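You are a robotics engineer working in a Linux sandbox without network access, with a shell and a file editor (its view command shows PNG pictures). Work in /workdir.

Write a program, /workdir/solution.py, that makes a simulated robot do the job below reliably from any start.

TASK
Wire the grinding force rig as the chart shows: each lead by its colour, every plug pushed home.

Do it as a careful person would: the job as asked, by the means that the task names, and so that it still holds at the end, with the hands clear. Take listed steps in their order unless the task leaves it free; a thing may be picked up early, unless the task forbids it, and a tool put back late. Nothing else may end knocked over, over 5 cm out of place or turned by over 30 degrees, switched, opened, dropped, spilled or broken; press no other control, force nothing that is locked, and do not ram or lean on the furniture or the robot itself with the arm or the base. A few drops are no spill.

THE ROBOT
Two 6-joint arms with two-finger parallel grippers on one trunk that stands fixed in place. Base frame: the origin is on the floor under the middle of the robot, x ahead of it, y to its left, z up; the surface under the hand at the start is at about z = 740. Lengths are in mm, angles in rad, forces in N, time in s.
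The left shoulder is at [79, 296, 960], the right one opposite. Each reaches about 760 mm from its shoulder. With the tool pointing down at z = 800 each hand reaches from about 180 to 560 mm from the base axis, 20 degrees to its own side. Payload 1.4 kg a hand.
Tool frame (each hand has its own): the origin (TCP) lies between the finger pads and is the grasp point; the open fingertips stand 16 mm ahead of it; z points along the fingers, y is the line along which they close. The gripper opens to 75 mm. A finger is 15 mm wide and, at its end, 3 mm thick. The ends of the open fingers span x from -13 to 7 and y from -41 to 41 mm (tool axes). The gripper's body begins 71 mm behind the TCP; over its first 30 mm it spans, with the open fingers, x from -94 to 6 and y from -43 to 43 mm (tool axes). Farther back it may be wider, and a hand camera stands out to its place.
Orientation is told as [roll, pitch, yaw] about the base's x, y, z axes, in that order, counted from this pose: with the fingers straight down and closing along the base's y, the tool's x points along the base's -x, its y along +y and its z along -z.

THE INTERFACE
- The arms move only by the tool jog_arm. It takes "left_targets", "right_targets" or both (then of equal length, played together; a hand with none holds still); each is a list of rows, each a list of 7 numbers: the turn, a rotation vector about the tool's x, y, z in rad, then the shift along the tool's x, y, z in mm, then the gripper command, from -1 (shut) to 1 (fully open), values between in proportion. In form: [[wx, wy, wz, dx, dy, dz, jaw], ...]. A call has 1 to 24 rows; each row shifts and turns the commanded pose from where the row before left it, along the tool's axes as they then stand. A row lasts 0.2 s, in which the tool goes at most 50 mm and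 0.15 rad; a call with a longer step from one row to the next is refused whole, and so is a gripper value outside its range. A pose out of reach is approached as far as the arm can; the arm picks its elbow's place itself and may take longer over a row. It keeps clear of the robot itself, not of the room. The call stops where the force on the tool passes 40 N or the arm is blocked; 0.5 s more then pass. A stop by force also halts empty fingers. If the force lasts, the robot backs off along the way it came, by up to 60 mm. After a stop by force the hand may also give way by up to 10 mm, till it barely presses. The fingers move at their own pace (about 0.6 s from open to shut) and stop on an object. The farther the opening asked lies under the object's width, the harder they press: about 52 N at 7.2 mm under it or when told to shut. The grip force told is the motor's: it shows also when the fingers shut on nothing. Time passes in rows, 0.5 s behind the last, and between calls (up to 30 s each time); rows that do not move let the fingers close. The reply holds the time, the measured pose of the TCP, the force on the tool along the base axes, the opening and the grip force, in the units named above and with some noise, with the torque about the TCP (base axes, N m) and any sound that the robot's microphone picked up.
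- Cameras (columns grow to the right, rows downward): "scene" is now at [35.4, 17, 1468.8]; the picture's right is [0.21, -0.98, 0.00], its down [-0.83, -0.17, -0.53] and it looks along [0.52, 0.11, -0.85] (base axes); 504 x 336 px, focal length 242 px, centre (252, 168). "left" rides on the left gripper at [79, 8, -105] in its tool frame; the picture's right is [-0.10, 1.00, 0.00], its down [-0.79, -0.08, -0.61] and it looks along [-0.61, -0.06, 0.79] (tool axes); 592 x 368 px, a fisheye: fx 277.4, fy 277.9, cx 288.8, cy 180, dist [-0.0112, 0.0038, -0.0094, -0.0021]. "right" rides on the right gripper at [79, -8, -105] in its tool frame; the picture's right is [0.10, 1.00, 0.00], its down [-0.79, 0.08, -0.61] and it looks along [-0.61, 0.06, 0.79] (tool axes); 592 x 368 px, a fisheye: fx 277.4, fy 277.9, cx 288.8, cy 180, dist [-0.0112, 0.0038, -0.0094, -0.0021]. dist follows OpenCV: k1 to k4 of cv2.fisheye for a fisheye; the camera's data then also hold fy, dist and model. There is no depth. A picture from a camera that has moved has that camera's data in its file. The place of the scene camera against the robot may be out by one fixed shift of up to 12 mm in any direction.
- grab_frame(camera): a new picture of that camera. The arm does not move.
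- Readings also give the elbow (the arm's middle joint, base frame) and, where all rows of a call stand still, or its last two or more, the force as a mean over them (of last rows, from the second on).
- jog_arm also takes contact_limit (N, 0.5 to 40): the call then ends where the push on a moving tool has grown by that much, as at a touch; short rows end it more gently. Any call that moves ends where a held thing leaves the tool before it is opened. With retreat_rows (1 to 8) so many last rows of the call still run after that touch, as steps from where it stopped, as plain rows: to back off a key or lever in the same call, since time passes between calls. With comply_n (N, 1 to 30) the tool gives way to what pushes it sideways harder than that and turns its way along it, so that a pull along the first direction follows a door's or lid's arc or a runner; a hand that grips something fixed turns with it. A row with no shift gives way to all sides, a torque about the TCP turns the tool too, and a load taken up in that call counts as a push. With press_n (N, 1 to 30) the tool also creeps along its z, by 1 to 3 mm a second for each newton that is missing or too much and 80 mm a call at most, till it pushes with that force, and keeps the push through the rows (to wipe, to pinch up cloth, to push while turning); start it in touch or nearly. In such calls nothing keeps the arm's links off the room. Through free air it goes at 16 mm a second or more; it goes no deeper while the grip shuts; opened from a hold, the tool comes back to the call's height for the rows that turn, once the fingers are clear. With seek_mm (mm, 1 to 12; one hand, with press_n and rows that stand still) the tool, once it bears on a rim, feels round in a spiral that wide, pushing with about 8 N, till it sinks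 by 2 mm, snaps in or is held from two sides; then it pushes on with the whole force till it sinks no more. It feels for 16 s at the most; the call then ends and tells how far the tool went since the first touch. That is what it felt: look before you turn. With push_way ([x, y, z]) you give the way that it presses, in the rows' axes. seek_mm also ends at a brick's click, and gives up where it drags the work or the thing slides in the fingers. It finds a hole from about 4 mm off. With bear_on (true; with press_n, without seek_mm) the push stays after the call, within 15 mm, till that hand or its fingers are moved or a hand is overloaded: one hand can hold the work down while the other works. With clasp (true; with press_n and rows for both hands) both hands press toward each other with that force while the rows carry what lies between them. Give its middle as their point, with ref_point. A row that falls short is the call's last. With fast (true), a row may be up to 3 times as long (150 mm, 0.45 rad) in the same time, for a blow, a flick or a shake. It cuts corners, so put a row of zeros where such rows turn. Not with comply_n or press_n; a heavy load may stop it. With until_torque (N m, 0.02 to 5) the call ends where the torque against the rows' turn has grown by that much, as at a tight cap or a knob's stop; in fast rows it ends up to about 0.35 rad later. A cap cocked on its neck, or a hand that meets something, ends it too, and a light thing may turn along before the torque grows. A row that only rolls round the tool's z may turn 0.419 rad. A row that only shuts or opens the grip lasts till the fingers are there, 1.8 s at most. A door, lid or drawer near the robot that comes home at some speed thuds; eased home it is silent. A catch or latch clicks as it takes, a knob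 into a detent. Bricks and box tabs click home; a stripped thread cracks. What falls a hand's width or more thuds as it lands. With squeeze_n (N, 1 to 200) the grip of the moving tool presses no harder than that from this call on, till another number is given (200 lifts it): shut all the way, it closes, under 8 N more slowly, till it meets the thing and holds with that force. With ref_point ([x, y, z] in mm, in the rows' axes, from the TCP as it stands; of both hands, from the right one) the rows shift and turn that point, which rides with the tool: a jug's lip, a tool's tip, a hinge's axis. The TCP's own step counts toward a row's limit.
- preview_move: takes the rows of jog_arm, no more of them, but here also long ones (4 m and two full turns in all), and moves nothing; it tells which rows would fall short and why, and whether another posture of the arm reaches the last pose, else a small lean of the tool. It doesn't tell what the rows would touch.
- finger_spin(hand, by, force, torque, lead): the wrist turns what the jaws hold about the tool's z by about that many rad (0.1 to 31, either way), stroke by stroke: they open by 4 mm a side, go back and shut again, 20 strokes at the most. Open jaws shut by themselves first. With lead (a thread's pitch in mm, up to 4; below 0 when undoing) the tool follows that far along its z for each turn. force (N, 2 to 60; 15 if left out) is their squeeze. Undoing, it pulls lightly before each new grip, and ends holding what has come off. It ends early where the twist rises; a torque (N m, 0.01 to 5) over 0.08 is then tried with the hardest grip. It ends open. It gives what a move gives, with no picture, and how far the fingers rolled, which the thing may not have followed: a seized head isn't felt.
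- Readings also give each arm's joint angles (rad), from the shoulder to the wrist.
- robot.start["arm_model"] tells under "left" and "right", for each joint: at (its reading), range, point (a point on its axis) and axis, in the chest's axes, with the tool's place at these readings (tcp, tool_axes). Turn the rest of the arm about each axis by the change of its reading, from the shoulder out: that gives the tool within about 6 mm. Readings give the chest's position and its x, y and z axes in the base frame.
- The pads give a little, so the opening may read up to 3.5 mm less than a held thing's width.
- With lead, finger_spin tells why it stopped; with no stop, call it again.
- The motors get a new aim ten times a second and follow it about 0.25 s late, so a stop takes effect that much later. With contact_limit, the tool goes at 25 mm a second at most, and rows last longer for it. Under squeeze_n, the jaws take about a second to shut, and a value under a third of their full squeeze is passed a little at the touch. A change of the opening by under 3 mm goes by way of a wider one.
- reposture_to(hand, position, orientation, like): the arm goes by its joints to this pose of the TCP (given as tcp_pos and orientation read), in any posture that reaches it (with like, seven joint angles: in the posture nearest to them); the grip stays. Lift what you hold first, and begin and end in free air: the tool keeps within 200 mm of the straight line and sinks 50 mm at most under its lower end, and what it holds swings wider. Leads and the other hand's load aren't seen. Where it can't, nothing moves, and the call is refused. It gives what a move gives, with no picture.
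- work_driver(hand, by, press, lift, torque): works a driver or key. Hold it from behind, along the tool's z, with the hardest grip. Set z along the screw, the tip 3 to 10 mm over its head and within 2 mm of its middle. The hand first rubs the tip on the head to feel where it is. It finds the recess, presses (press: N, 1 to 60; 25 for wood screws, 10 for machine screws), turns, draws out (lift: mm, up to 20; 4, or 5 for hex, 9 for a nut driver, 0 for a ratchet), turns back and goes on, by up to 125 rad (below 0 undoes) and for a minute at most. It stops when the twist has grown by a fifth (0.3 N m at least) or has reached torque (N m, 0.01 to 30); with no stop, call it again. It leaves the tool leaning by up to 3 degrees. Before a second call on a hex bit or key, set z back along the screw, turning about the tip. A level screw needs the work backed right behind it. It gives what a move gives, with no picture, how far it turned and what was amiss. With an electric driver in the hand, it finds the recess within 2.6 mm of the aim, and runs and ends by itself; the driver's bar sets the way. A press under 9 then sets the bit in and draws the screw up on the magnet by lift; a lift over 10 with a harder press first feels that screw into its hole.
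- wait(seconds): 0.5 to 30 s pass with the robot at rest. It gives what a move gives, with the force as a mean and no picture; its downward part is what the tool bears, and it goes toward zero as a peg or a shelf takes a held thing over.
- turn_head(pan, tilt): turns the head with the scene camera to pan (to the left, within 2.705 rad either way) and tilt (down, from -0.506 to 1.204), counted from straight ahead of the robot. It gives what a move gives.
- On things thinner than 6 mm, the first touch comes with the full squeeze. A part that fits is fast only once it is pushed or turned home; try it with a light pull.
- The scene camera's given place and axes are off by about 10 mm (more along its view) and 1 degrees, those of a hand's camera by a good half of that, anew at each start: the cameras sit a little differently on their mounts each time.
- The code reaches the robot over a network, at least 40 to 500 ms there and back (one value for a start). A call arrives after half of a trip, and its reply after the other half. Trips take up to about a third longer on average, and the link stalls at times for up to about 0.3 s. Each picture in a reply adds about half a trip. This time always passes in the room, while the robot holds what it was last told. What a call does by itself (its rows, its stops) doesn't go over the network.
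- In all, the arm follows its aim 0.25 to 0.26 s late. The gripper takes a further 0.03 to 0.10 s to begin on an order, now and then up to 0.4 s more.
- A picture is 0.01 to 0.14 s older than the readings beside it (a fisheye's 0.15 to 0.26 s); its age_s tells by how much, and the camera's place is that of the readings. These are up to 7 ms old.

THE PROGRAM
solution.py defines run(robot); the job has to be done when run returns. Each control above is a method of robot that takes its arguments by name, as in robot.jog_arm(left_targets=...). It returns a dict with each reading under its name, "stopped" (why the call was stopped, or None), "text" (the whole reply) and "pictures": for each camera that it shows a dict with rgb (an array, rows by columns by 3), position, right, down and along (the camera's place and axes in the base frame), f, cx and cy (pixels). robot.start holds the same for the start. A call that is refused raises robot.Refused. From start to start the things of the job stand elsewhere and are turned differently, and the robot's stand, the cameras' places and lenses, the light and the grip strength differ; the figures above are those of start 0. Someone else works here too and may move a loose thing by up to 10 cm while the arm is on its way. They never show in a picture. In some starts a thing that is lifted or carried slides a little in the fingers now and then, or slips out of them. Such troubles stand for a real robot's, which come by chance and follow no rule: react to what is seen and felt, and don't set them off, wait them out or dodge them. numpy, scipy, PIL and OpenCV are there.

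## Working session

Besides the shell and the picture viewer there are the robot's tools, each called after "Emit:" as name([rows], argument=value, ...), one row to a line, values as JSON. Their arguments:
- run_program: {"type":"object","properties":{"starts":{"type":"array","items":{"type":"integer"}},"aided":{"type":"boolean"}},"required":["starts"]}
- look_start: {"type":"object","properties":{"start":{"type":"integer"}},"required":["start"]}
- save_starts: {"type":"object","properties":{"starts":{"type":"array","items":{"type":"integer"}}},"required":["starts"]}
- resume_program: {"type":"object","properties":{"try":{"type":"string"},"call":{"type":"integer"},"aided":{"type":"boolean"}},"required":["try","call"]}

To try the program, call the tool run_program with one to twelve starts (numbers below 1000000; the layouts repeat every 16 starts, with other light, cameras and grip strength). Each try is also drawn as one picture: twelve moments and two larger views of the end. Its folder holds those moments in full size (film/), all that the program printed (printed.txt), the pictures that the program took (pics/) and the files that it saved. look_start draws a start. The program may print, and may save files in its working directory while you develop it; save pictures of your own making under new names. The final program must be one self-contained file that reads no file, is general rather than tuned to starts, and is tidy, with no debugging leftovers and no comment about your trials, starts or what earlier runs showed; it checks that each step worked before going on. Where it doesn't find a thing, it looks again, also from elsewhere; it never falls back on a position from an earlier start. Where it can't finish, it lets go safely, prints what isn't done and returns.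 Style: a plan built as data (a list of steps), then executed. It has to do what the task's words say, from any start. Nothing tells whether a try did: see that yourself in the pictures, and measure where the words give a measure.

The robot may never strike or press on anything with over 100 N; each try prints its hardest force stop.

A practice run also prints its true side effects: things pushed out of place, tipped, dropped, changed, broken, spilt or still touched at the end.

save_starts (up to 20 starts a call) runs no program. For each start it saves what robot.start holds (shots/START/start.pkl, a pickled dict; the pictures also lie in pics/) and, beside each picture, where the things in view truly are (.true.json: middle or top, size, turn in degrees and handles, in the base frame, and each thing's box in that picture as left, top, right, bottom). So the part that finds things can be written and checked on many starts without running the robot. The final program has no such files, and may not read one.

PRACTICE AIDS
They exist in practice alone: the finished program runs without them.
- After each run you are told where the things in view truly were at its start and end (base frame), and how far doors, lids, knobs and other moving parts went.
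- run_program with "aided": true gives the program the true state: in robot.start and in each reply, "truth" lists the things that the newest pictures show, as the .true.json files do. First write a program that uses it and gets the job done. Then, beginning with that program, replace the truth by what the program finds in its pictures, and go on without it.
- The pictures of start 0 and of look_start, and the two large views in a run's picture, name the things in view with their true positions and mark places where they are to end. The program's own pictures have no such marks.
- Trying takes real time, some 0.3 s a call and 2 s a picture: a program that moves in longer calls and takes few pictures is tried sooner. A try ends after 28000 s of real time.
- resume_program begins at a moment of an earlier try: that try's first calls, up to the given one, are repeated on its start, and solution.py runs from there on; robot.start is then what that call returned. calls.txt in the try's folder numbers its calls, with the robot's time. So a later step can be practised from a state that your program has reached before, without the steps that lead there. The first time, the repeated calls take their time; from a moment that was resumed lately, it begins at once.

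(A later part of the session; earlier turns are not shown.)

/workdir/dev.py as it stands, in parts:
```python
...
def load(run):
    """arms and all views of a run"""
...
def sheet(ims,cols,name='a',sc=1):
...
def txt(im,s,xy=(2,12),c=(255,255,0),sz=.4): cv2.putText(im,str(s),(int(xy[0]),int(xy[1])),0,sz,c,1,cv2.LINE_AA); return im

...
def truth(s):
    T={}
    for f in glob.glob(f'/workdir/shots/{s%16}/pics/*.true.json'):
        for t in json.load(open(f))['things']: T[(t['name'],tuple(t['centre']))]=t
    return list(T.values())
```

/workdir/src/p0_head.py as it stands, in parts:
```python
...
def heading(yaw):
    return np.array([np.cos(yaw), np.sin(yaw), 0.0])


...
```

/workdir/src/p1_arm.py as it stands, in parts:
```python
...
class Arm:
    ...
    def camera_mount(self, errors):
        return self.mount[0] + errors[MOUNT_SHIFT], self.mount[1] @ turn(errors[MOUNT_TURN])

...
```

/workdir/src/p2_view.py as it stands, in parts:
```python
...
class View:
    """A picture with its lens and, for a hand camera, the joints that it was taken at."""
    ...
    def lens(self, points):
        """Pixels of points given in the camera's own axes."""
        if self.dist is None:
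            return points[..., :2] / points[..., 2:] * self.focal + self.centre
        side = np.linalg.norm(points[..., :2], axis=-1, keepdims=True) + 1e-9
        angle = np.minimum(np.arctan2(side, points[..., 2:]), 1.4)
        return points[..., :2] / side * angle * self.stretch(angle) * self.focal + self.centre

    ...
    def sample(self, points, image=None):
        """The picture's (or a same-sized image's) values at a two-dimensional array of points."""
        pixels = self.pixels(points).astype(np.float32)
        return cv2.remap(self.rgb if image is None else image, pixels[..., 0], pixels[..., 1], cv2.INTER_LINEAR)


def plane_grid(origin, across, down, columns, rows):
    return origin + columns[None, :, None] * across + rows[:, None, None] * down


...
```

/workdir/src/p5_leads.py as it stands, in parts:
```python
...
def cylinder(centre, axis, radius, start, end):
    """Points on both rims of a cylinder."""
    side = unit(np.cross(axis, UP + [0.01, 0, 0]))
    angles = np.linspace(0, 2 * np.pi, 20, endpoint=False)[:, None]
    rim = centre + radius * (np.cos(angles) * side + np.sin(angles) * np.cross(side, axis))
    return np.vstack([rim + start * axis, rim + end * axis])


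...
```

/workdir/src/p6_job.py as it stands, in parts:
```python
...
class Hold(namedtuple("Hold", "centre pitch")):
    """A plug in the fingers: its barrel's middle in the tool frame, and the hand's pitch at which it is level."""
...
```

Emit:
run_program(starts=[1])

```text
start 1: the program ran to its end; ended at 507 s after 469 calls; force stops 0; side effects: none; picture: runs/026_start1/film.png
truly, at the start (base frame, mm): red lead middle [427.0, 315.0, 742.0]; red plug middle [432.0, 519.0, 746.0], turned -1.0 degrees; red plug middle [422.0, 110.0, 746.0], turned -1.0 degrees; green lead middle [379.0, 282.0, 742.0]; green plug middle [395.0, 486.0, 746.0], turned -4.0 degrees; green plug middle [364.0, 77.0, 746.0], turned -4.0 degrees; blue lead middle [292.0, 309.0, 742.0]; blue plug middle [285.0, 514.0, 746.0], turned 2.0 degrees; blue plug middle [299.0, 104.0, 746.0], turned 2.0 degrees; white lead middle [438.0, -154.0, 742.0]; white plug middle [418.0, -11.0, 746.0], turned 8.0 degrees; white plug middle [459.0, -298.0, 746.0], turned 8.0 degrees; yellow lead middle [345.0, -163.0, 742.0]; yellow plug middle [335.0, -19.0, 746.0], turned 4.0 degrees; yellow plug middle [355.0, -307.0, 746.0], turned 4.0 degrees; force plate middle [579.0, 374.0, 789.0], turned -110.0 degrees
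truly, at the end (base frame, mm): red lead middle [419.0, 323.0, 758.0]; red plug middle [528.0, 440.0, 780.0], turned -106.0 degrees; red plug middle [467.0, 177.0, 779.0], turned 85.0 degrees; green lead middle [408.0, 280.0, 760.0]; green plug middle [513.0, 398.0, 780.0], turned -108.0 degrees; green plug middle [461.0, 133.0, 779.0], turned 85.0 degrees; blue lead middle [382.0, 299.0, 759.0]; blue plug middle [498.0, 355.0, 780.0], turned -106.0 degrees; blue plug middle [474.0, 222.0, 780.0], turned 84.0 degrees; white lead middle [449.0, -80.0, 765.0]; white plug middle [441.0, 35.0, 746.0], turned -39.0 degrees; white plug middle [375.0, -151.0, 749.0], turned -88.0 degrees; yellow lead middle [380.0, -198.0, 755.0]; yellow plug middle [461.0, -120.0, 780.0], turned -87.0 degrees; yellow plug middle [441.0, -259.0, 747.0], turned 108.0 degrees
TROUBLE white ('logger', 'FORCE') min() iterable argument is empty
TROUBLE yellow ('heat probe', 'OUT') the yellow plug does not go into ('heat probe', 'OUT')
8 plugged
```

```bash
cd /workdir; grep -v "creep [0-9][0-9]\|creep [79] \|creep 4 " runs/026_start1/trace.txt | cut -c1-200 | sed 's/np.float64//g;s/np.int64//g'
```

```text
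left 8 16 [0.26 0.61 0.76 2.98]
{'red': [(array([428., 518.]), 88, 0.73), (array([420., 108.]), -90, 0.72)], 'green': [(array([362.,  75.]), -94, 0.72), (array([392., 485.]), 85, 0.7)], 'blue': [(array([282., 514.]), 92, 0.77), (arr
red ('force plate', 'X') [429.05 518.69 746.  ] 89 0.73208463 call 26
   grasp [((0), (0), Grasp(yaw=(1.5480471528393611), pitch=0.65, roll=0, opening=26))]
   near -2.3 0.0 0.1 0.8129127
      creep 0 [-0.38 -0.75 -0.79]
      creep -2.5 [-0.49 -0.45  1.69]
   down [-0.49 -0.45 -0.81] None
   width 11.7
   follow [45.] [-0.56  2.25  0.  ] -1.23
   follow [ 0. 45.] [-1.85 -0.27  0.  ] -1.63
   ring [-0.21 -0.59 -1.65] [0.5]
      creep 4.5 [-0.47  0.61 -0.15]
      creep 2 [ 0.71  0.91 -0.54]
      creep -0.5 [-0.36  0.54  0.33]
      creep -3 [-0.96  1.27 -0.11]
   in [ 1.68 -0.88 -0.11]  [] 11.7
   push 6 [7.45 0.61 1.15]  [] 11.7
   push 8.5 [13.33  0.58  1.61]  ['heard: snap'] 11.7
   rest [10.23 -1.71  0.05]  [] 11.7
red ('amplifier', 'B') [410.25 149.69 746.  ] -73 0.6692597 call 61
   grasp [((0), (0), Grasp(yaw=(-1.2654596010888175), pitch=0.65, roll=0, opening=26))]
   near 1.2 -0.1 -1.2 0.8290936
      creep 0 [0.3  0.43 1.18]
      creep -2.5 [0.09 0.1  3.25]
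   down [0.09 0.1  0.75] None
   width 11.7
   follow [80.] [ 0.07 -0.68  0.  ] 0.33
   follow [-80.  80.] [0.81 1.76 0.  ] -0.47
   ring [ 0.01  0.07 -0.26] [0.35]
      creep 4.5 [-0.09  0.07 -0.59]
      creep 2 [ 0.32 -0.62  0.33]
      creep -0.5 [-0.62 -0.17  0.2 ]
      creep -3 [-0.68  1.68 -0.06]
   in [ 2.08 -1.56 -0.06]  [] 11.7
   push 6 [ 7.08 -2.37  2.18]  [] 11.7
   push 8.5 [11.98 -3.49  2.73]  ['heard: snap'] 11.7
   rest [ 9.78 -0.99  0.49]  [] 11.7
green ('force plate', 'Y') [392.   484.98 746.  ] 85 0.71537006 call 96
   grasp [((0), (0), Grasp(yaw=(1.488125813544488), pitch=0.65, roll=0, opening=26))]
   near -0.6 0.1 0.8 0.8148041
      creep 0 [ 0.51  0.11 -0.04]
      creep -2.5 [0.26 0.65 2.31]
   down [ 0.26  0.65 -0.19] None
   width 11.9
   follow [45.] [-1.67  0.57  0.  ] -1.02
   ring [-0.07 -0.19 -0.64] [0.53]
      creep 4.5 [-0.32  0.43  0.81]
      creep 2 [-1.09 -1.19 -0.99]
      creep -0.5 [1.38 0.5  0.26]
      creep -3 [-0.23  0.62 -0.21]
   in [ 2.57 -0.51 -0.21]  [] 11.7
   push 6 [8.31 0.72 1.31]  [] 11.7
   push 8.5 [14.24  0.74  1.92]  ['heard: snap'] 11.7
   rest [11.08 -1.82  0.21]  [] 11.7
green ('amplifier', 'C') [358.14 106.65 746.  ] -78 0.6941805 call 131
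   grasp [((0), (0), Grasp(yaw=(-1.3580874833969359), pitch=0.65, roll=0, opening=26))]
   near 2.7 0.0 -0.4 0.81986564
      creep 0 [-0.98 -0.36  2.1 ]
      creep -2.5 [-0.79 -0.34  3.9 ]
   down [-0.79 -0.34  1.4 ] None
   width 11.7
   follow [-80.  80.] [-0.5  -1.88  0.  ] 0.45
   follow [-80.  80.] [1.09 1.98 0.  ] -0.07
   ring [0.02 0.16 0.13] [0.31]
      creep 4.5 [ 0.41 -0.35  0.2 ]
      creep 2 [-0.11 -0.69  0.8 ]
      creep -0.5 [-0.96  0.45 -1.18]
      creep -3 [-1.01  1.15 -0.82]
   in [ 1.83 -0.99 -0.82]  [] 11.7
   push 6 [ 8.27 -3.1   1.4 ]  [] 11.7
   push 8.5 [13.38 -3.53  1.54]  ['heard: snap'] 11.7
   rest [11.4  -1.   -0.57]  [] 11.7
blue ('force plate', 'Z') [284.33 513.14 746.  ] 91 0.74780524 call 166
   grasp [((0), (0), Grasp(yaw=(1.5852305803502809), pitch=0.65, roll=0, opening=26))]
   near 2.9 -2.6 1.7 0.78162485
      creep 0 [0.27 0.71 2.07]
      creep -2.5 [0.18 0.72 4.11]
   down [0.18 0.72 1.61] None
   width 11.9
   ring [-0.09 -0.24 -0.8 ] [0.46]
      creep 4.5 [-1.43 -0.1  -0.33]
      creep 2 [1.34 0.27 1.24]
      creep -0.5 [-1.25  0.3  -1.01]
      creep -3 [-0.59  0.36 -0.14]
   in [ 2.33 -0.13 -0.14]  [] 11.9
   push 6 [9.89 0.66 1.32]  [] 11.9
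   push 8.5 [16.19  0.14  1.97]  ['heard: snap'] 11.9
   rest [14.02 -0.92 -0.47]  [] 11.9
blue ('amplifier', 'A') [297.59  85.29 746.  ] -84 0.75293034 call 201
   grasp [((0), (0), Grasp(yaw=(-1.4672787317364515), pitch=0.65, roll=0, opening=26))]
   near 4.4 0.3 -0.5 0.8032278
      creep 0 [-0.98  0.24  2.91]
      creep -2.5 [-1.32 -0.56  4.79]
   down [-1.32 -0.56  2.29] None
   width 11.7
   follow [80.] [-0.12  0.14  0.  ] -0.27
   follow [80.] [0.07 0.51 0.  ] -0.26
   ring [ 0.03  0.23 -0.  ] [0.52]
      creep 4.5 [-0.33 -0.26 -0.2 ]
      creep 2 [ 0.44 -0.12  0.13]
      creep -0.5 [-0.65  0.01 -0.41]
      creep -3 [-0.9  -0.32 -0.27]
   in [ 2.15  0.45 -0.27]  [] 11.7
   push 6 [ 7.9  -1.8   1.13]  [] 11.7
   push 8.5 [13.83 -1.67  2.4 ]  ['heard: snap'] 11.7
   rest [11.69 -0.48 -0.01]  [] 11.7
right 10 22 [0.27 1.12 1.28 1.66]
{'red': [], 'green': [], 'blue': [], 'white': [(array([419., -11.]), 98, 0.71), (array([ 460., -295.]), -83, 0.71)], 'yellow': [(array([336., -18.]), 94, 0.77), (array([ 354., -305.]), -84, 0.75), (ar
white ('amplifier', 'OUT') [417.24 -10.66 746.  ] 98 0.80565923 call 263
   grasp [((4.8), (0), Grasp(yaw=(1.7055435446254368), pitch=0.65, roll=-0.12, opening=26))]
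   near 0.7 -1.5 0.9 0.48974758
      creep 0 [-2.8  -1.14  1.51]
      creep -2.5 [-3.09 -1.16  3.44]
   down [-2.79 -1.11  0.96] None
   width 11.9
   ring [-0.31 -2.17  0.45] [0.27]
      creep 4.5 [-0.02 -0.94 -0.5 ]
      creep 2 [ 0.39  0.41 -0.22]
      creep -0.5 [-0.42  0.51  0.7 ]
      creep -3 [-1.48 -0.04 -0.64]
   in [ 1.54  0.25 -0.64]  [] 11.9
   push 6 [7.51 1.67 0.73]  [] 11.9
   push 8.5 [13.14  2.25  0.69]  ['heard: snap'] 11.9
   rest [ 9.4  -0.7   0.09]  [] 11.9
TROUBLE min() iterable argument is empty
yellow ('logger', 'HEAT') [334.57 -17.73 746.  ] 93 0.6324344 call 302
   grasp [((131), (125), Grasp(yaw=(1.620205495526343), pitch=0.65, roll=0, opening=20))]
   near 1.8 -0.4 4.5 0.565768
      creep 0 [-0.99  0.79  2.17]
      creep -2.5 [-0.1  -0.01  4.4 ]
   down [-0.1  -0.01  1.9 ] None
   width 11.9
   follow [35.] [-1.46 -3.43  0.  ] -0.61
   ring [0.01 2.   2.18] [-0.11]
      creep 4.5 [-7.76  1.26 -0.91]
      creep 2 [-2.76  1.73 -1.82]
      creep -0.5 [-3.34  1.27 -1.03]
      creep -3 [-3.61  1.35 -0.68]
   in [-0.62 -1.32 -0.68]  [] 11.9
   push 6 [  3.89 -13.28   3.9 ]  [] 11.7
   push 8.5 [  4.99 -13.25   2.02]  [] 11.7
   push 10.5 [  5.67 -13.45   2.44]  [] 11.7
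   push 12 [  6.05 -13.91   2.4 ]  [] 11.7
   rest [  1.63 -16.26  -0.5 ]  [] 11.7
   out [-22.06 -11.21  -9.79]  [] 11.7
   follow [35.] [-0.58  0.38  0.  ] -0.28
   ring [-0.02 -1.89  2.5 ] [-0.11]
      creep 4.5 [-7.33  4.18 -0.35]
      creep 2 [-2.43  4.43 -1.18]
      creep -0.5 [-3.1   4.1  -0.92]
      creep -3 [-3.22  3.54 -1.02]
   in [-0.25 -3.51 -1.02]  [] 11.7
   push 6 [  4.49 -15.28   4.48]  [] 11.7
   push 8.5 [  5.76 -15.11   3.04]  [] 11.7
   push 10.5 [  6.31 -14.99   3.05]  [] 11.7
   push 12 [  6.77 -15.07   2.72]  [] 11.7
   rest [  0.3  -16.58  -1.45]  [] 11.7
   out [-20.89 -11.96  -9.87]  [] 11.7
   ring [-0.02 -2.5  -0.8 ] [-0.08]
      creep 4.5 [-1.76 -1.38  0.35]
      creep 2 [0.2  0.69 0.21]
      creep -0.5 [0.39 0.3  0.01]
      creep -3 [-0.67  0.2   0.16]
   in [ 2.33 -0.2   0.16]  [] 11.7
   push 6 [ 7.82 -2.43  0.53]  [] 11.7
   push 8.5 [14.45 -1.86  1.07]  ['heard: snap'] 11.7
   rest [11.71 -4.37 -0.78]  [] 11.7
yellow ('heat probe', 'OUT') [ 336.52 -325.08  746.  ] -79 0.7410493 call 379
   grasp [((0), (0), Grasp(yaw=(-1.3709518985164528), pitch=0.65, roll=0, opening=26))]
   near 2.1 0.5 -0.7 0.80663955
      creep 0 [-1.13 -0.35  2.42]
      creep -2.5 [-0.84 -1.21  4.48]
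   down [-0.84 -1.21  1.98] None
   width 11.7
   follow [0.] [-65.33   1.47   0.  ] -0.03
   ring [-0.03  0.28  0.35] [-0.13]
      creep 4.5 [-0.64 -0.6  -0.17]
      creep 2 [0.19 1.29 0.63]
      creep -0.5 [ 0.67 -0.35  0.64]
      creep -3 [-1.    0.49 -1.  ]
   in [ 2.06 -0.59 -1.  ]  [] 11.7
   push 6 [45.72 -2.16 35.2 ]  [] 11.7
   rest [68.25 -2.35 30.01]  [] 11.7
   out [ 12.73  -0.49 -14.3 ]  [] 11.7
   ring [-0.    0.    1.56] [-0.1]
      creep 4.5 [-0.65  0.98  0.03]
      creep 2 [ 0.99  0.55 -0.34]
      creep -0.5 [ 0.12 -0.04  0.85]
      creep -3 [-1.7  -0.28 -2.21]
   in [ 1.28  0.11 -2.21]  [] 11.7
   push 6 [50.91 -1.82 40.53]  [] 11.7
   rest [82.15 -3.43 35.55]  [] 11.7
   out [32.47 -1.35  2.8 ]  [] 11.7
   ring [-0.06  0.58  2.5 ] [-0.1]
      creep 4.5 [ 0.43 -0.05  1.18]
      creep 2 [-0.52 -0.33 -0.77]
      creep -0.5 [ 0.31 -0.49 -0.24]
      creep -3 [-0.2   0.03 -0.5 ]
   in [ 2.81 -0.05 -0.5 ]  [] 11.7
   push 6 [50.37 -2.48 38.57]  [] 11.7
   rest [78.5  -4.47 31.46]  [] 11.7
   out [23.75 -0.37 -8.81]  [] 11.7
   ring [-0.02  0.25  1.  ] [-0.11]
      creep 4.5 [ 0.09 -0.19  0.04]
      creep 2 [-0.53  0.24 -0.29]
      creep -0.5 [ 0.32 -0.2  -0.32]
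      creep -3 [ 0.55 -0.5   0.95]
   in [3.5  0.55 0.95]  [] 11.7
   push 6 [51.42 -2.77 38.31]  [] 11.7
   rest [75.56 -4.74 32.65]  [] 11.7
   out [32.68 -3.34  3.01]  [] 11.7
TROUBLE the yellow plug does not go into ('heat probe', 'OUT')
```

View /workdir/runs/026_start1/film.png

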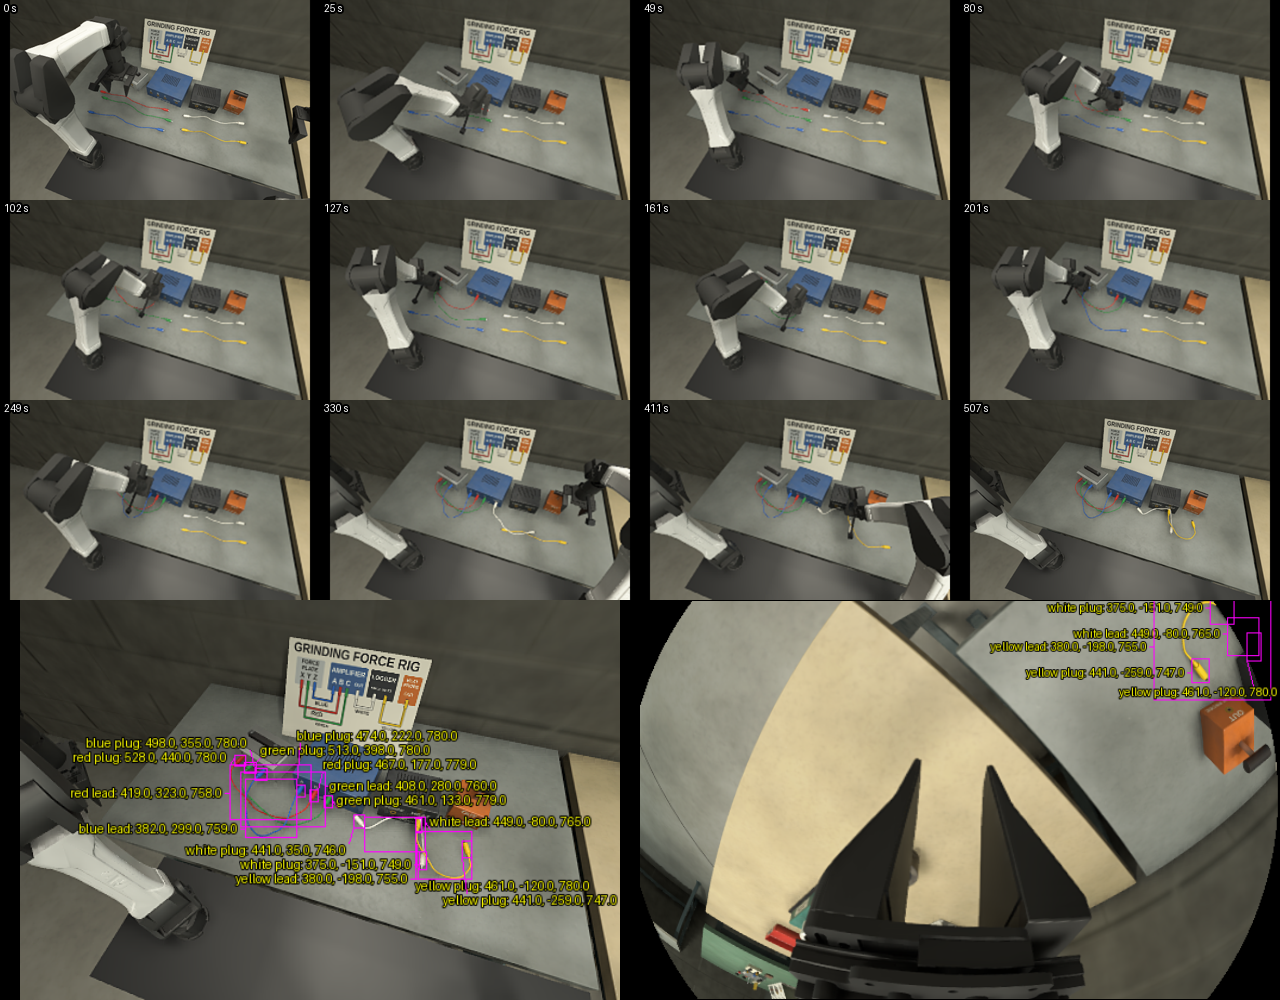

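```bash
cd /workdir && cat > show.py <<'EOF'
from dev import *
run=sys.argv[1]; a=int(sys.argv[2]); b=int(sys.argv[3]); cols=int(sys.argv[4]) if len(sys.argv)>4 else 3
d=f'runs/{run}'; log,st=pickle.load(open(d+'/log.pkl','rb'))
fs=[f for f in sorted(glob.glob(d+'/pics/*.png'),key=lambda f:int(os.path.basename(f).split('_')[0])) if not os.path.basename(f).startswith('000_')]
print(len(fs)); ims=[]
for k in range(len(fs))[a:b or None]:
    im=cv2.imread(fs[k])[:,:,::-1]
    if 'scene' not in fs[k]: im=im[::-1,::-1]
    ims.append(txt(np.ascontiguousarray(im),f'{k} {log[k][2]}',sz=.55,xy=(2,16)))
sheet(ims,cols,sc=min(1,2.7/cols))
EOF
python show.py 026_start1 65 85 4
```

```text
117
```

View /workdir/v/a.png

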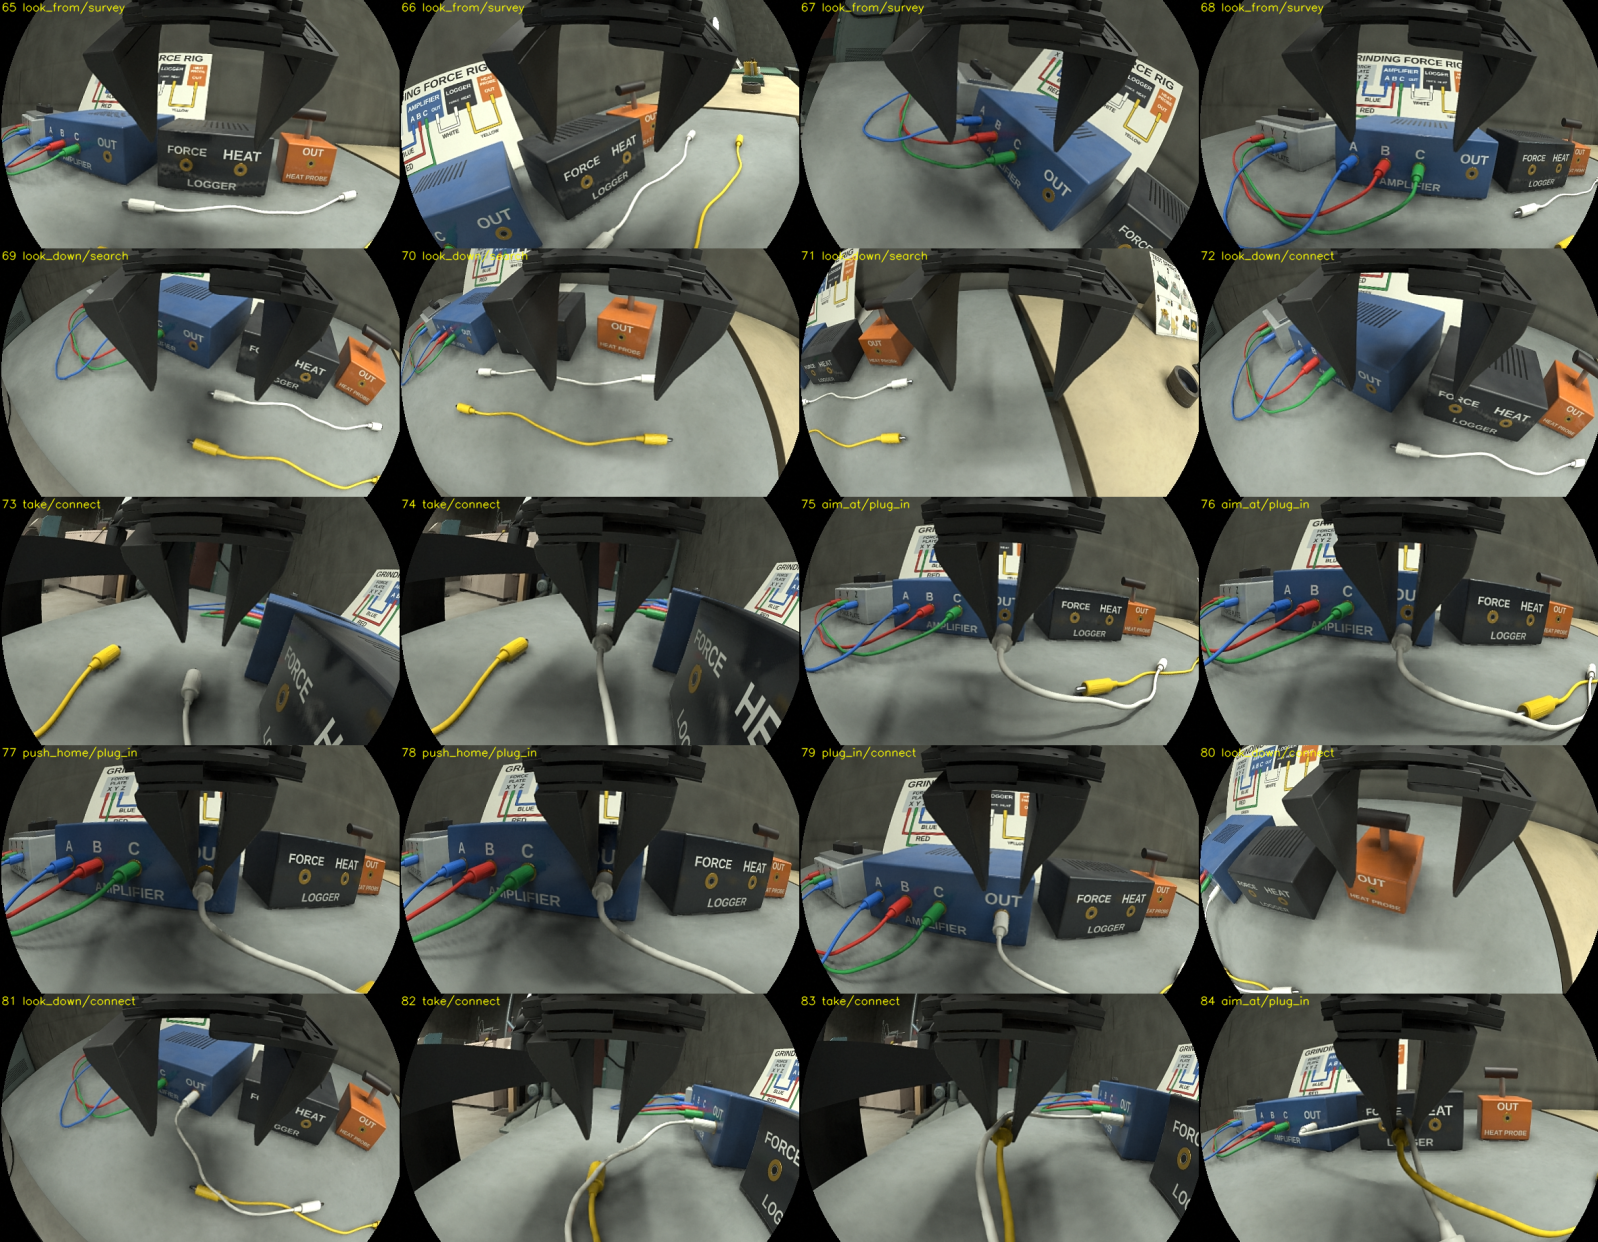

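```bash
cd /workdir && python show.py 026_start1 85 105 4
```

```text
117
```

View /workdir/v/a.png

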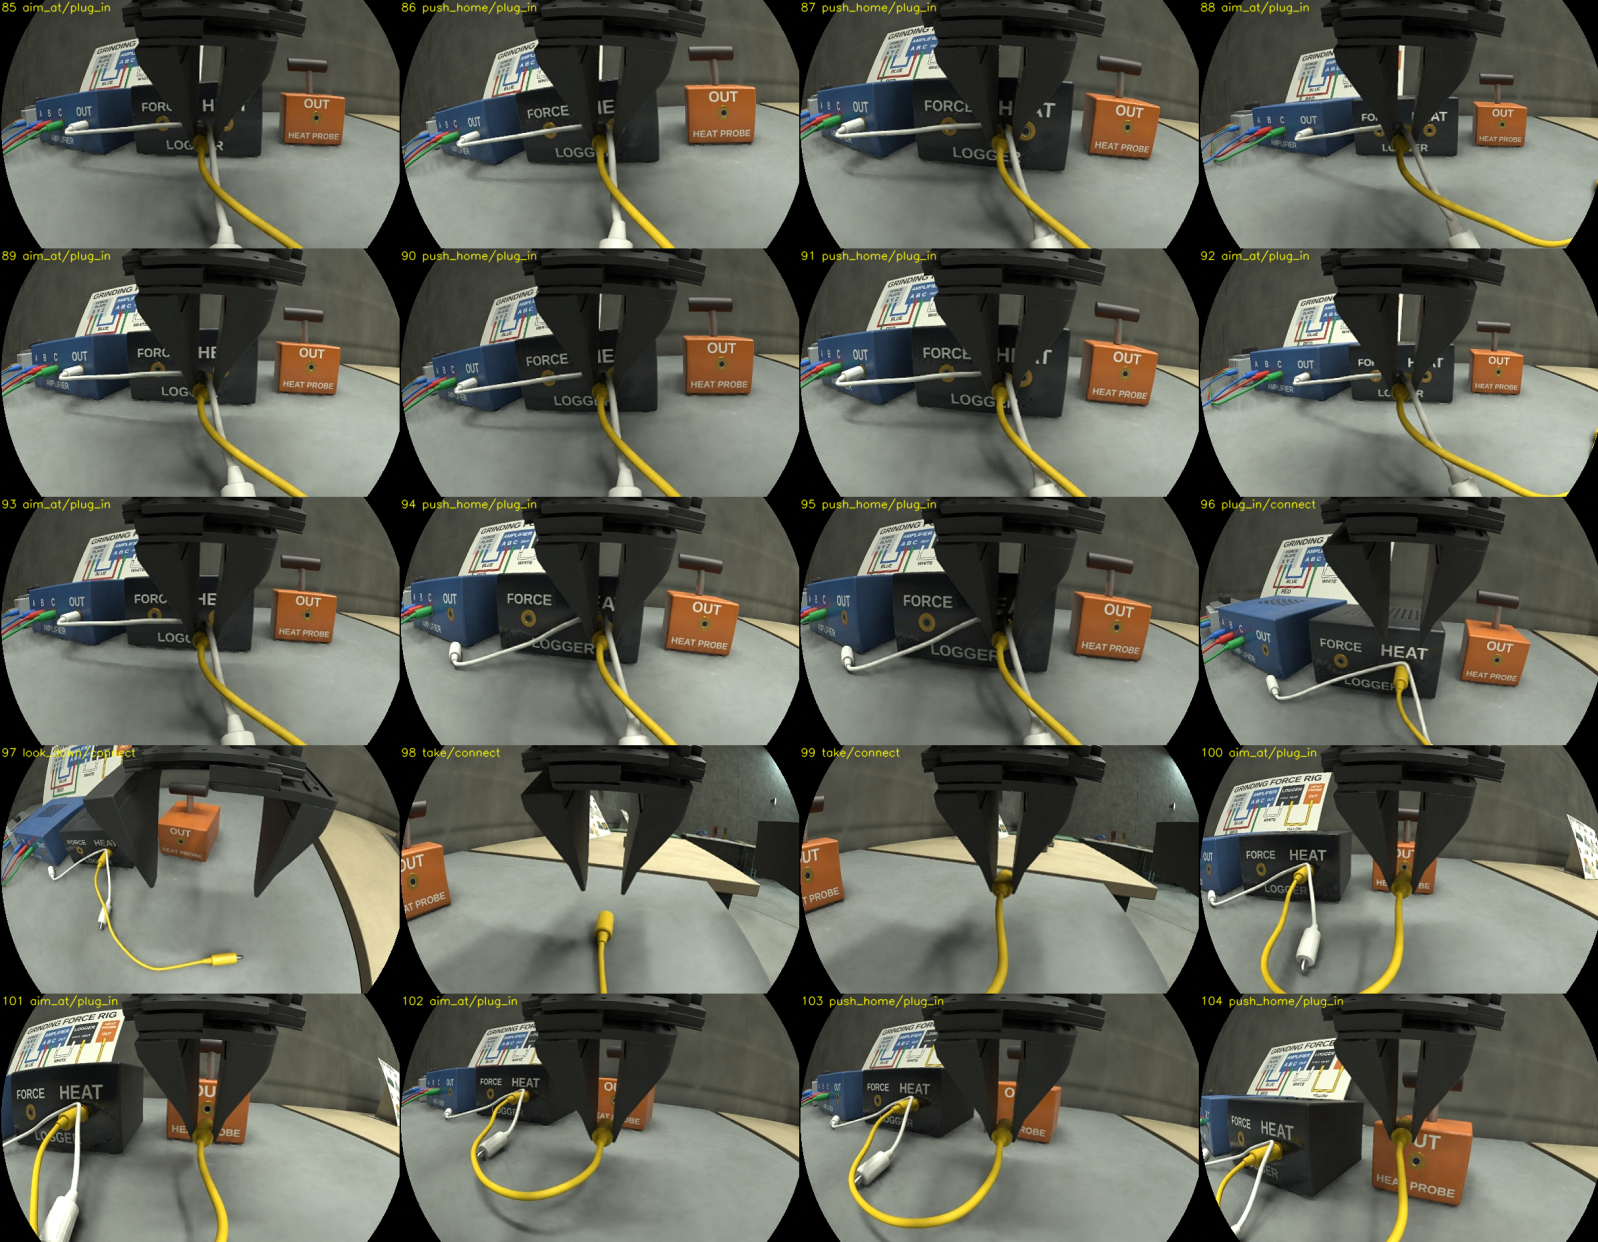

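```bash
cd /workdir && ls shots/0/pics start0 2>/dev/null | head -20; cat > t_l.py <<'EOF'
from dev import *
ims=[]
for s in range(int(sys.argv[1]),int(sys.argv[2])):
    st=pickle.load(open(f'shots/{s}/start.pkl','rb'))
    v=View(st['pictures']['scene'])
    g=plane_grid(np.array([720,640,743.]),-heading(np.pi/2),-heading(0),np.arange(0,1200,1.6),np.arange(0,540,1.6))
    im=v.sample(g).clip(0,255).astype(np.uint8).copy()
    for t in truth(s):
        if 'plug' in t['name']:
            c=t['centre']; cv2.circle(im,(int((640-c[1])/1.6),int((720-c[0])/1.6)),12,{'red':(255,0,0),'green':(0,255,0),'blue':(0,90,255),'white':(255,255,255),'yellow':(255,255,0)}[t['name'].split()[0]],1)
    ims.append(txt(im,s,sz=.8,xy=(4,24)))
sheet(ims,2)
EOF
python t_l.py 0 8; cp v/a.png v/b.png; python t_l.py 8 16
```

```text
shots/0/pics:
000_left.json
000_left.png
000_left.true.json
000_right.json
000_right.png
000_right.true.json
000_scene.json
000_scene.png
000_scene.true.json

start0:
pics
```

View /workdir/v/b.png

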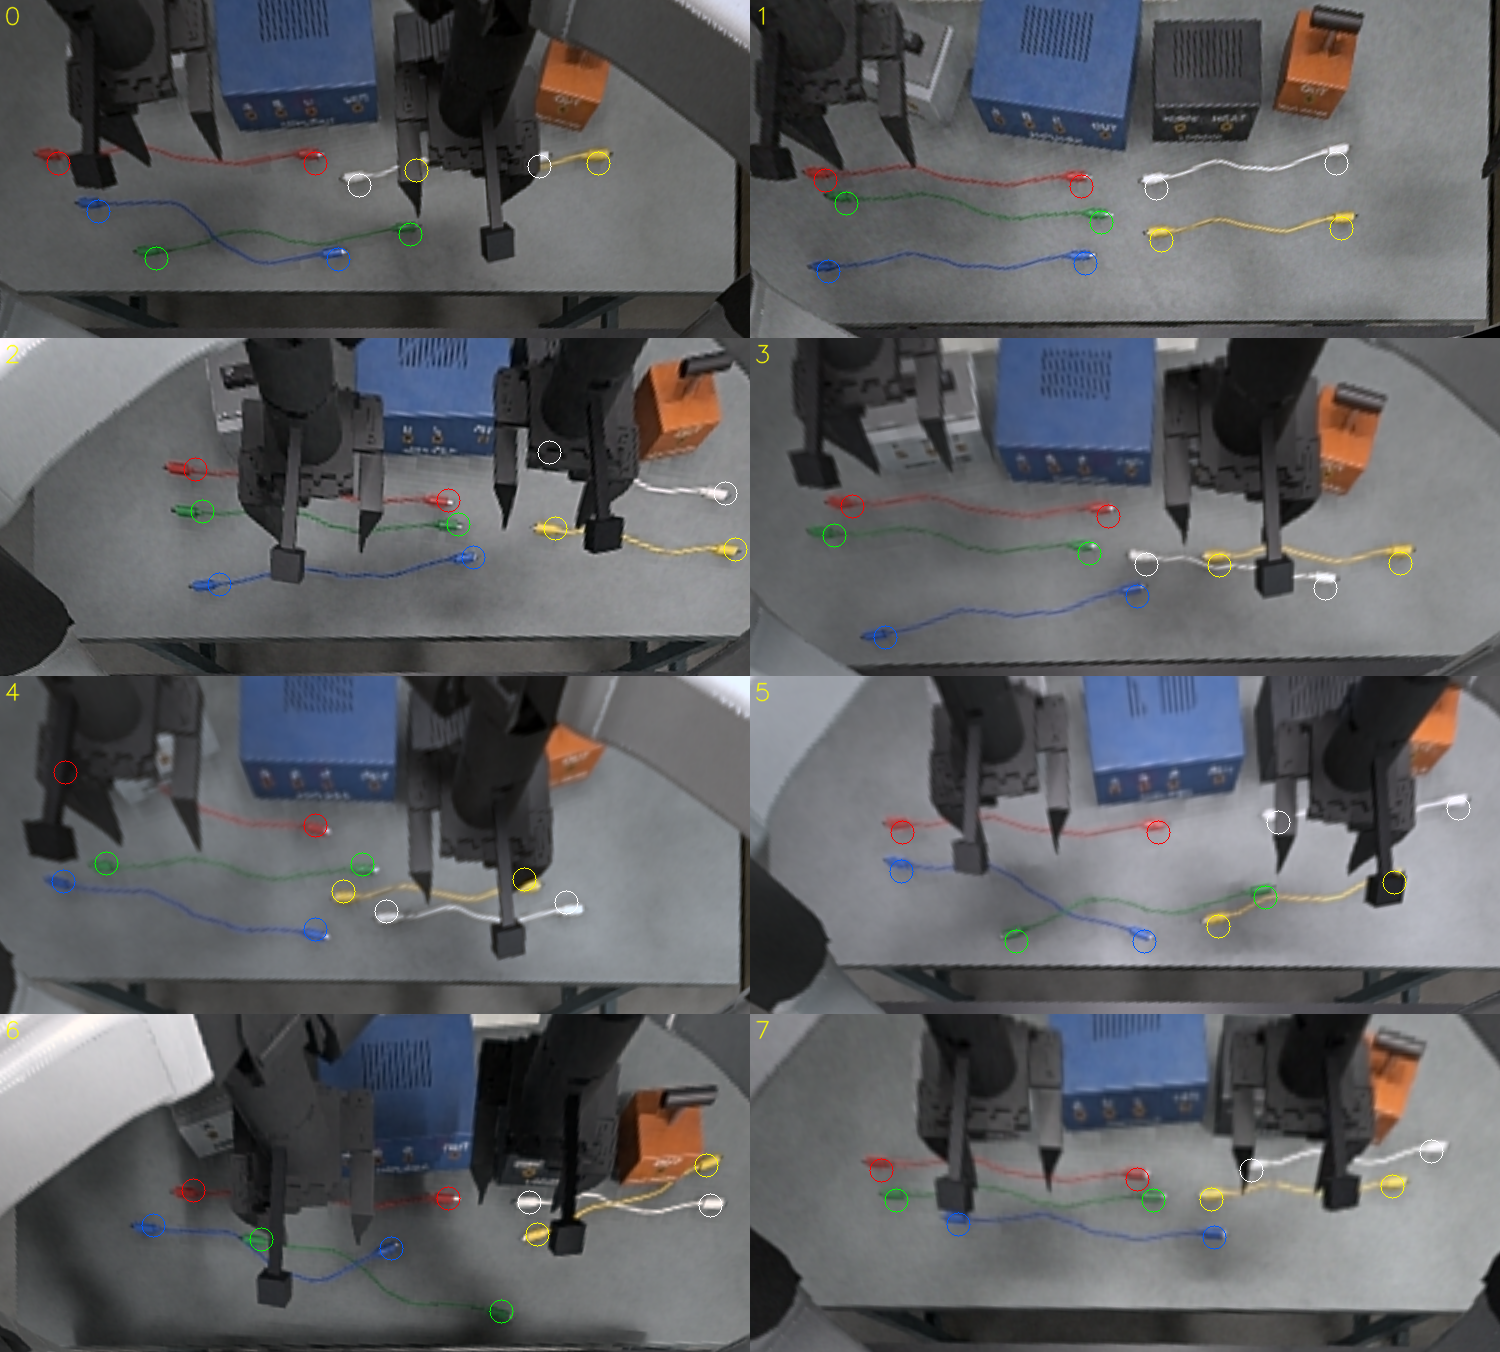

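View /workdir/v/a.png

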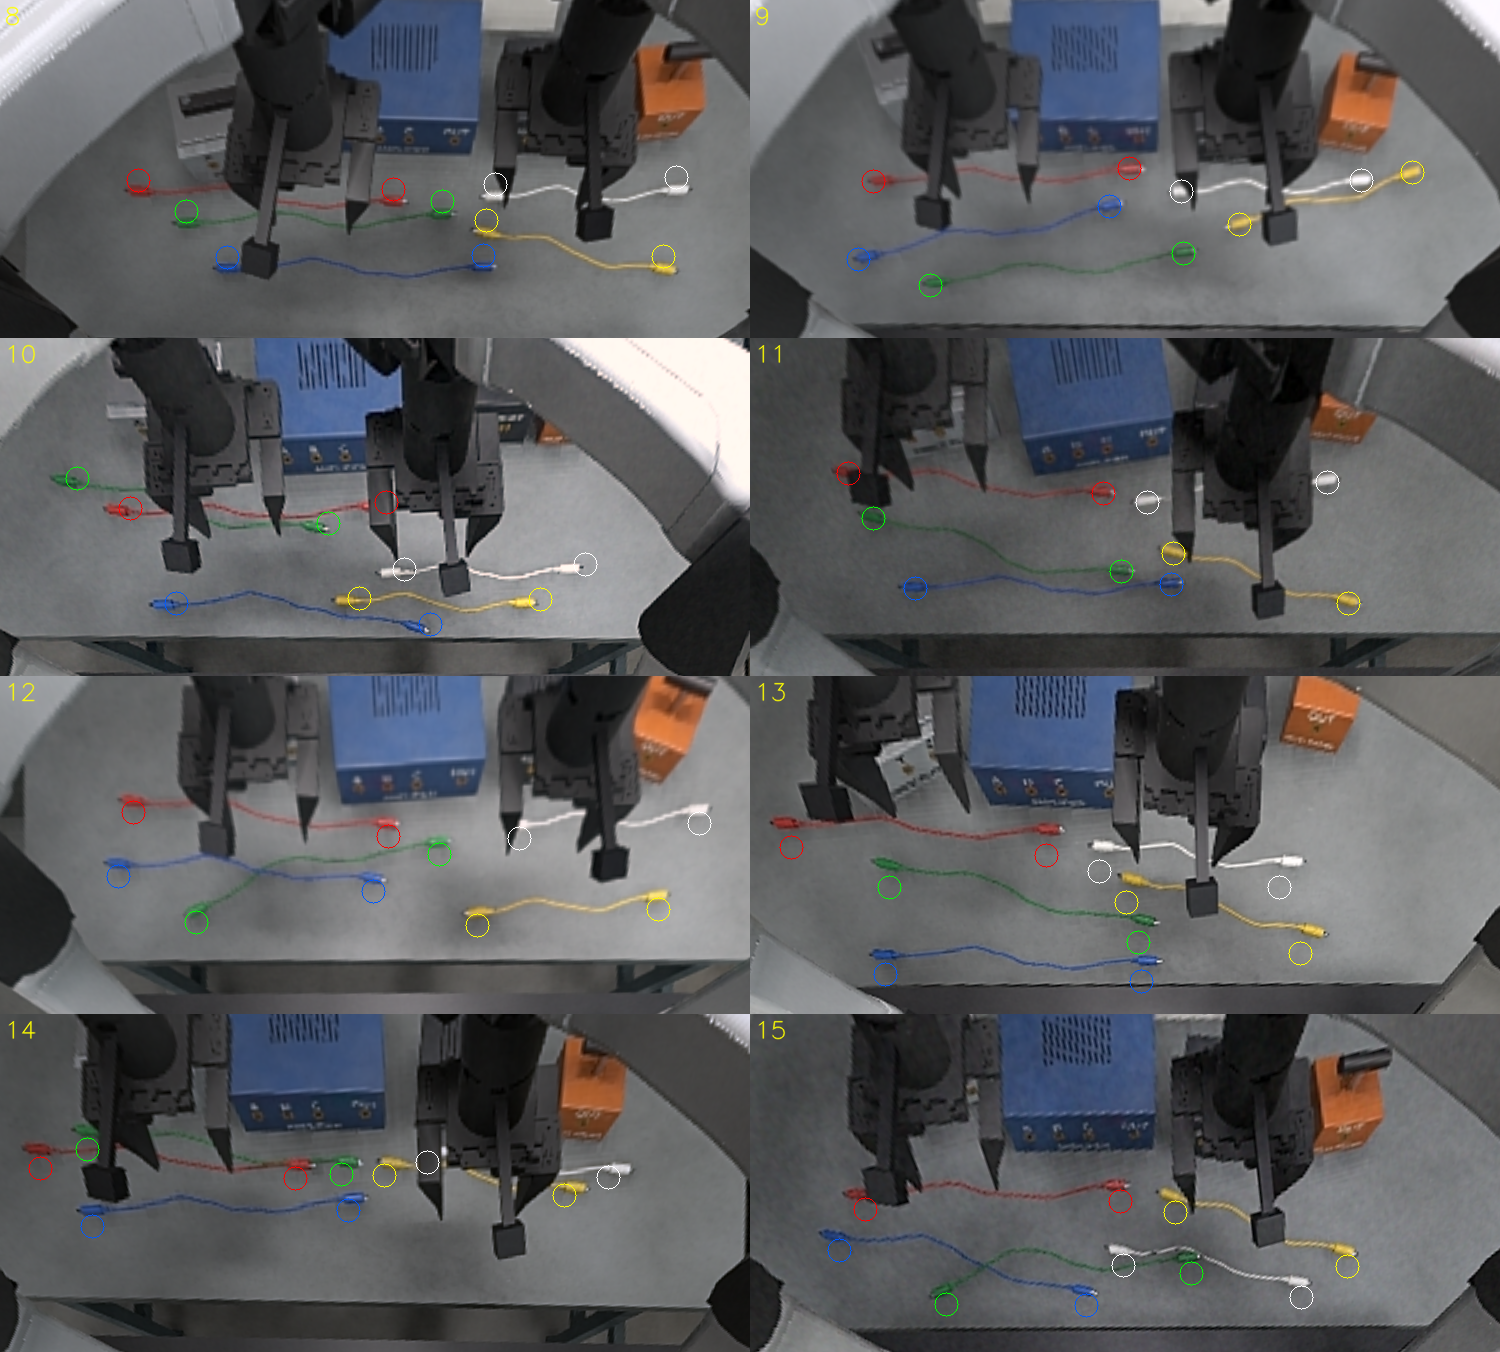

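```bash
cd /workdir && cat > t_h.py <<'EOF'
from dev import *
run='026_start1'
arms,V=load(run)
ex=pickle.load(open(f'runs/{run}/extra.pkl','rb'))
for e in ex:
    if e[0] in arms: arms[e[0]].errors=e[1]
ims=[];cur=None;n=0
for e in ex:
    if e[0]=='hold': h=Hold(*e[3]); col=e[2]; n=0
    elif e[0]!='aim': continue
    n+=1
    if n>3: continue
    v=V[e[1]]
    a=v.arm; place,axes=a.camera_mount(a.errors)
    c=v.lens((h.centre-place)@axes); x0,y0=np.round(c).astype(int)-[20,30]
    im=cv2.resize(v.rgb[y0:y0+70,x0:x0+40].clip(0,255),None,fx=4,fy=4,interpolation=cv2.INTER_CUBIC).clip(0,255)
    im=(255*(im/255)**0.7).astype(np.uint8)
    for P in v.lens((cylinder(h.centre,h.axis,6,-15,15)-place)@axes)[::2]:
        cv2.circle(im,tuple(np.round((P-[x0,y0]+.5)*4-.5).astype(int)),0,(0,255,255),-1)
    ims+= [txt(im[::-1,::-1].copy(),e[1])]
sheet(ims,9)
EOF
python t_h.py
```

```text
(no output)
```

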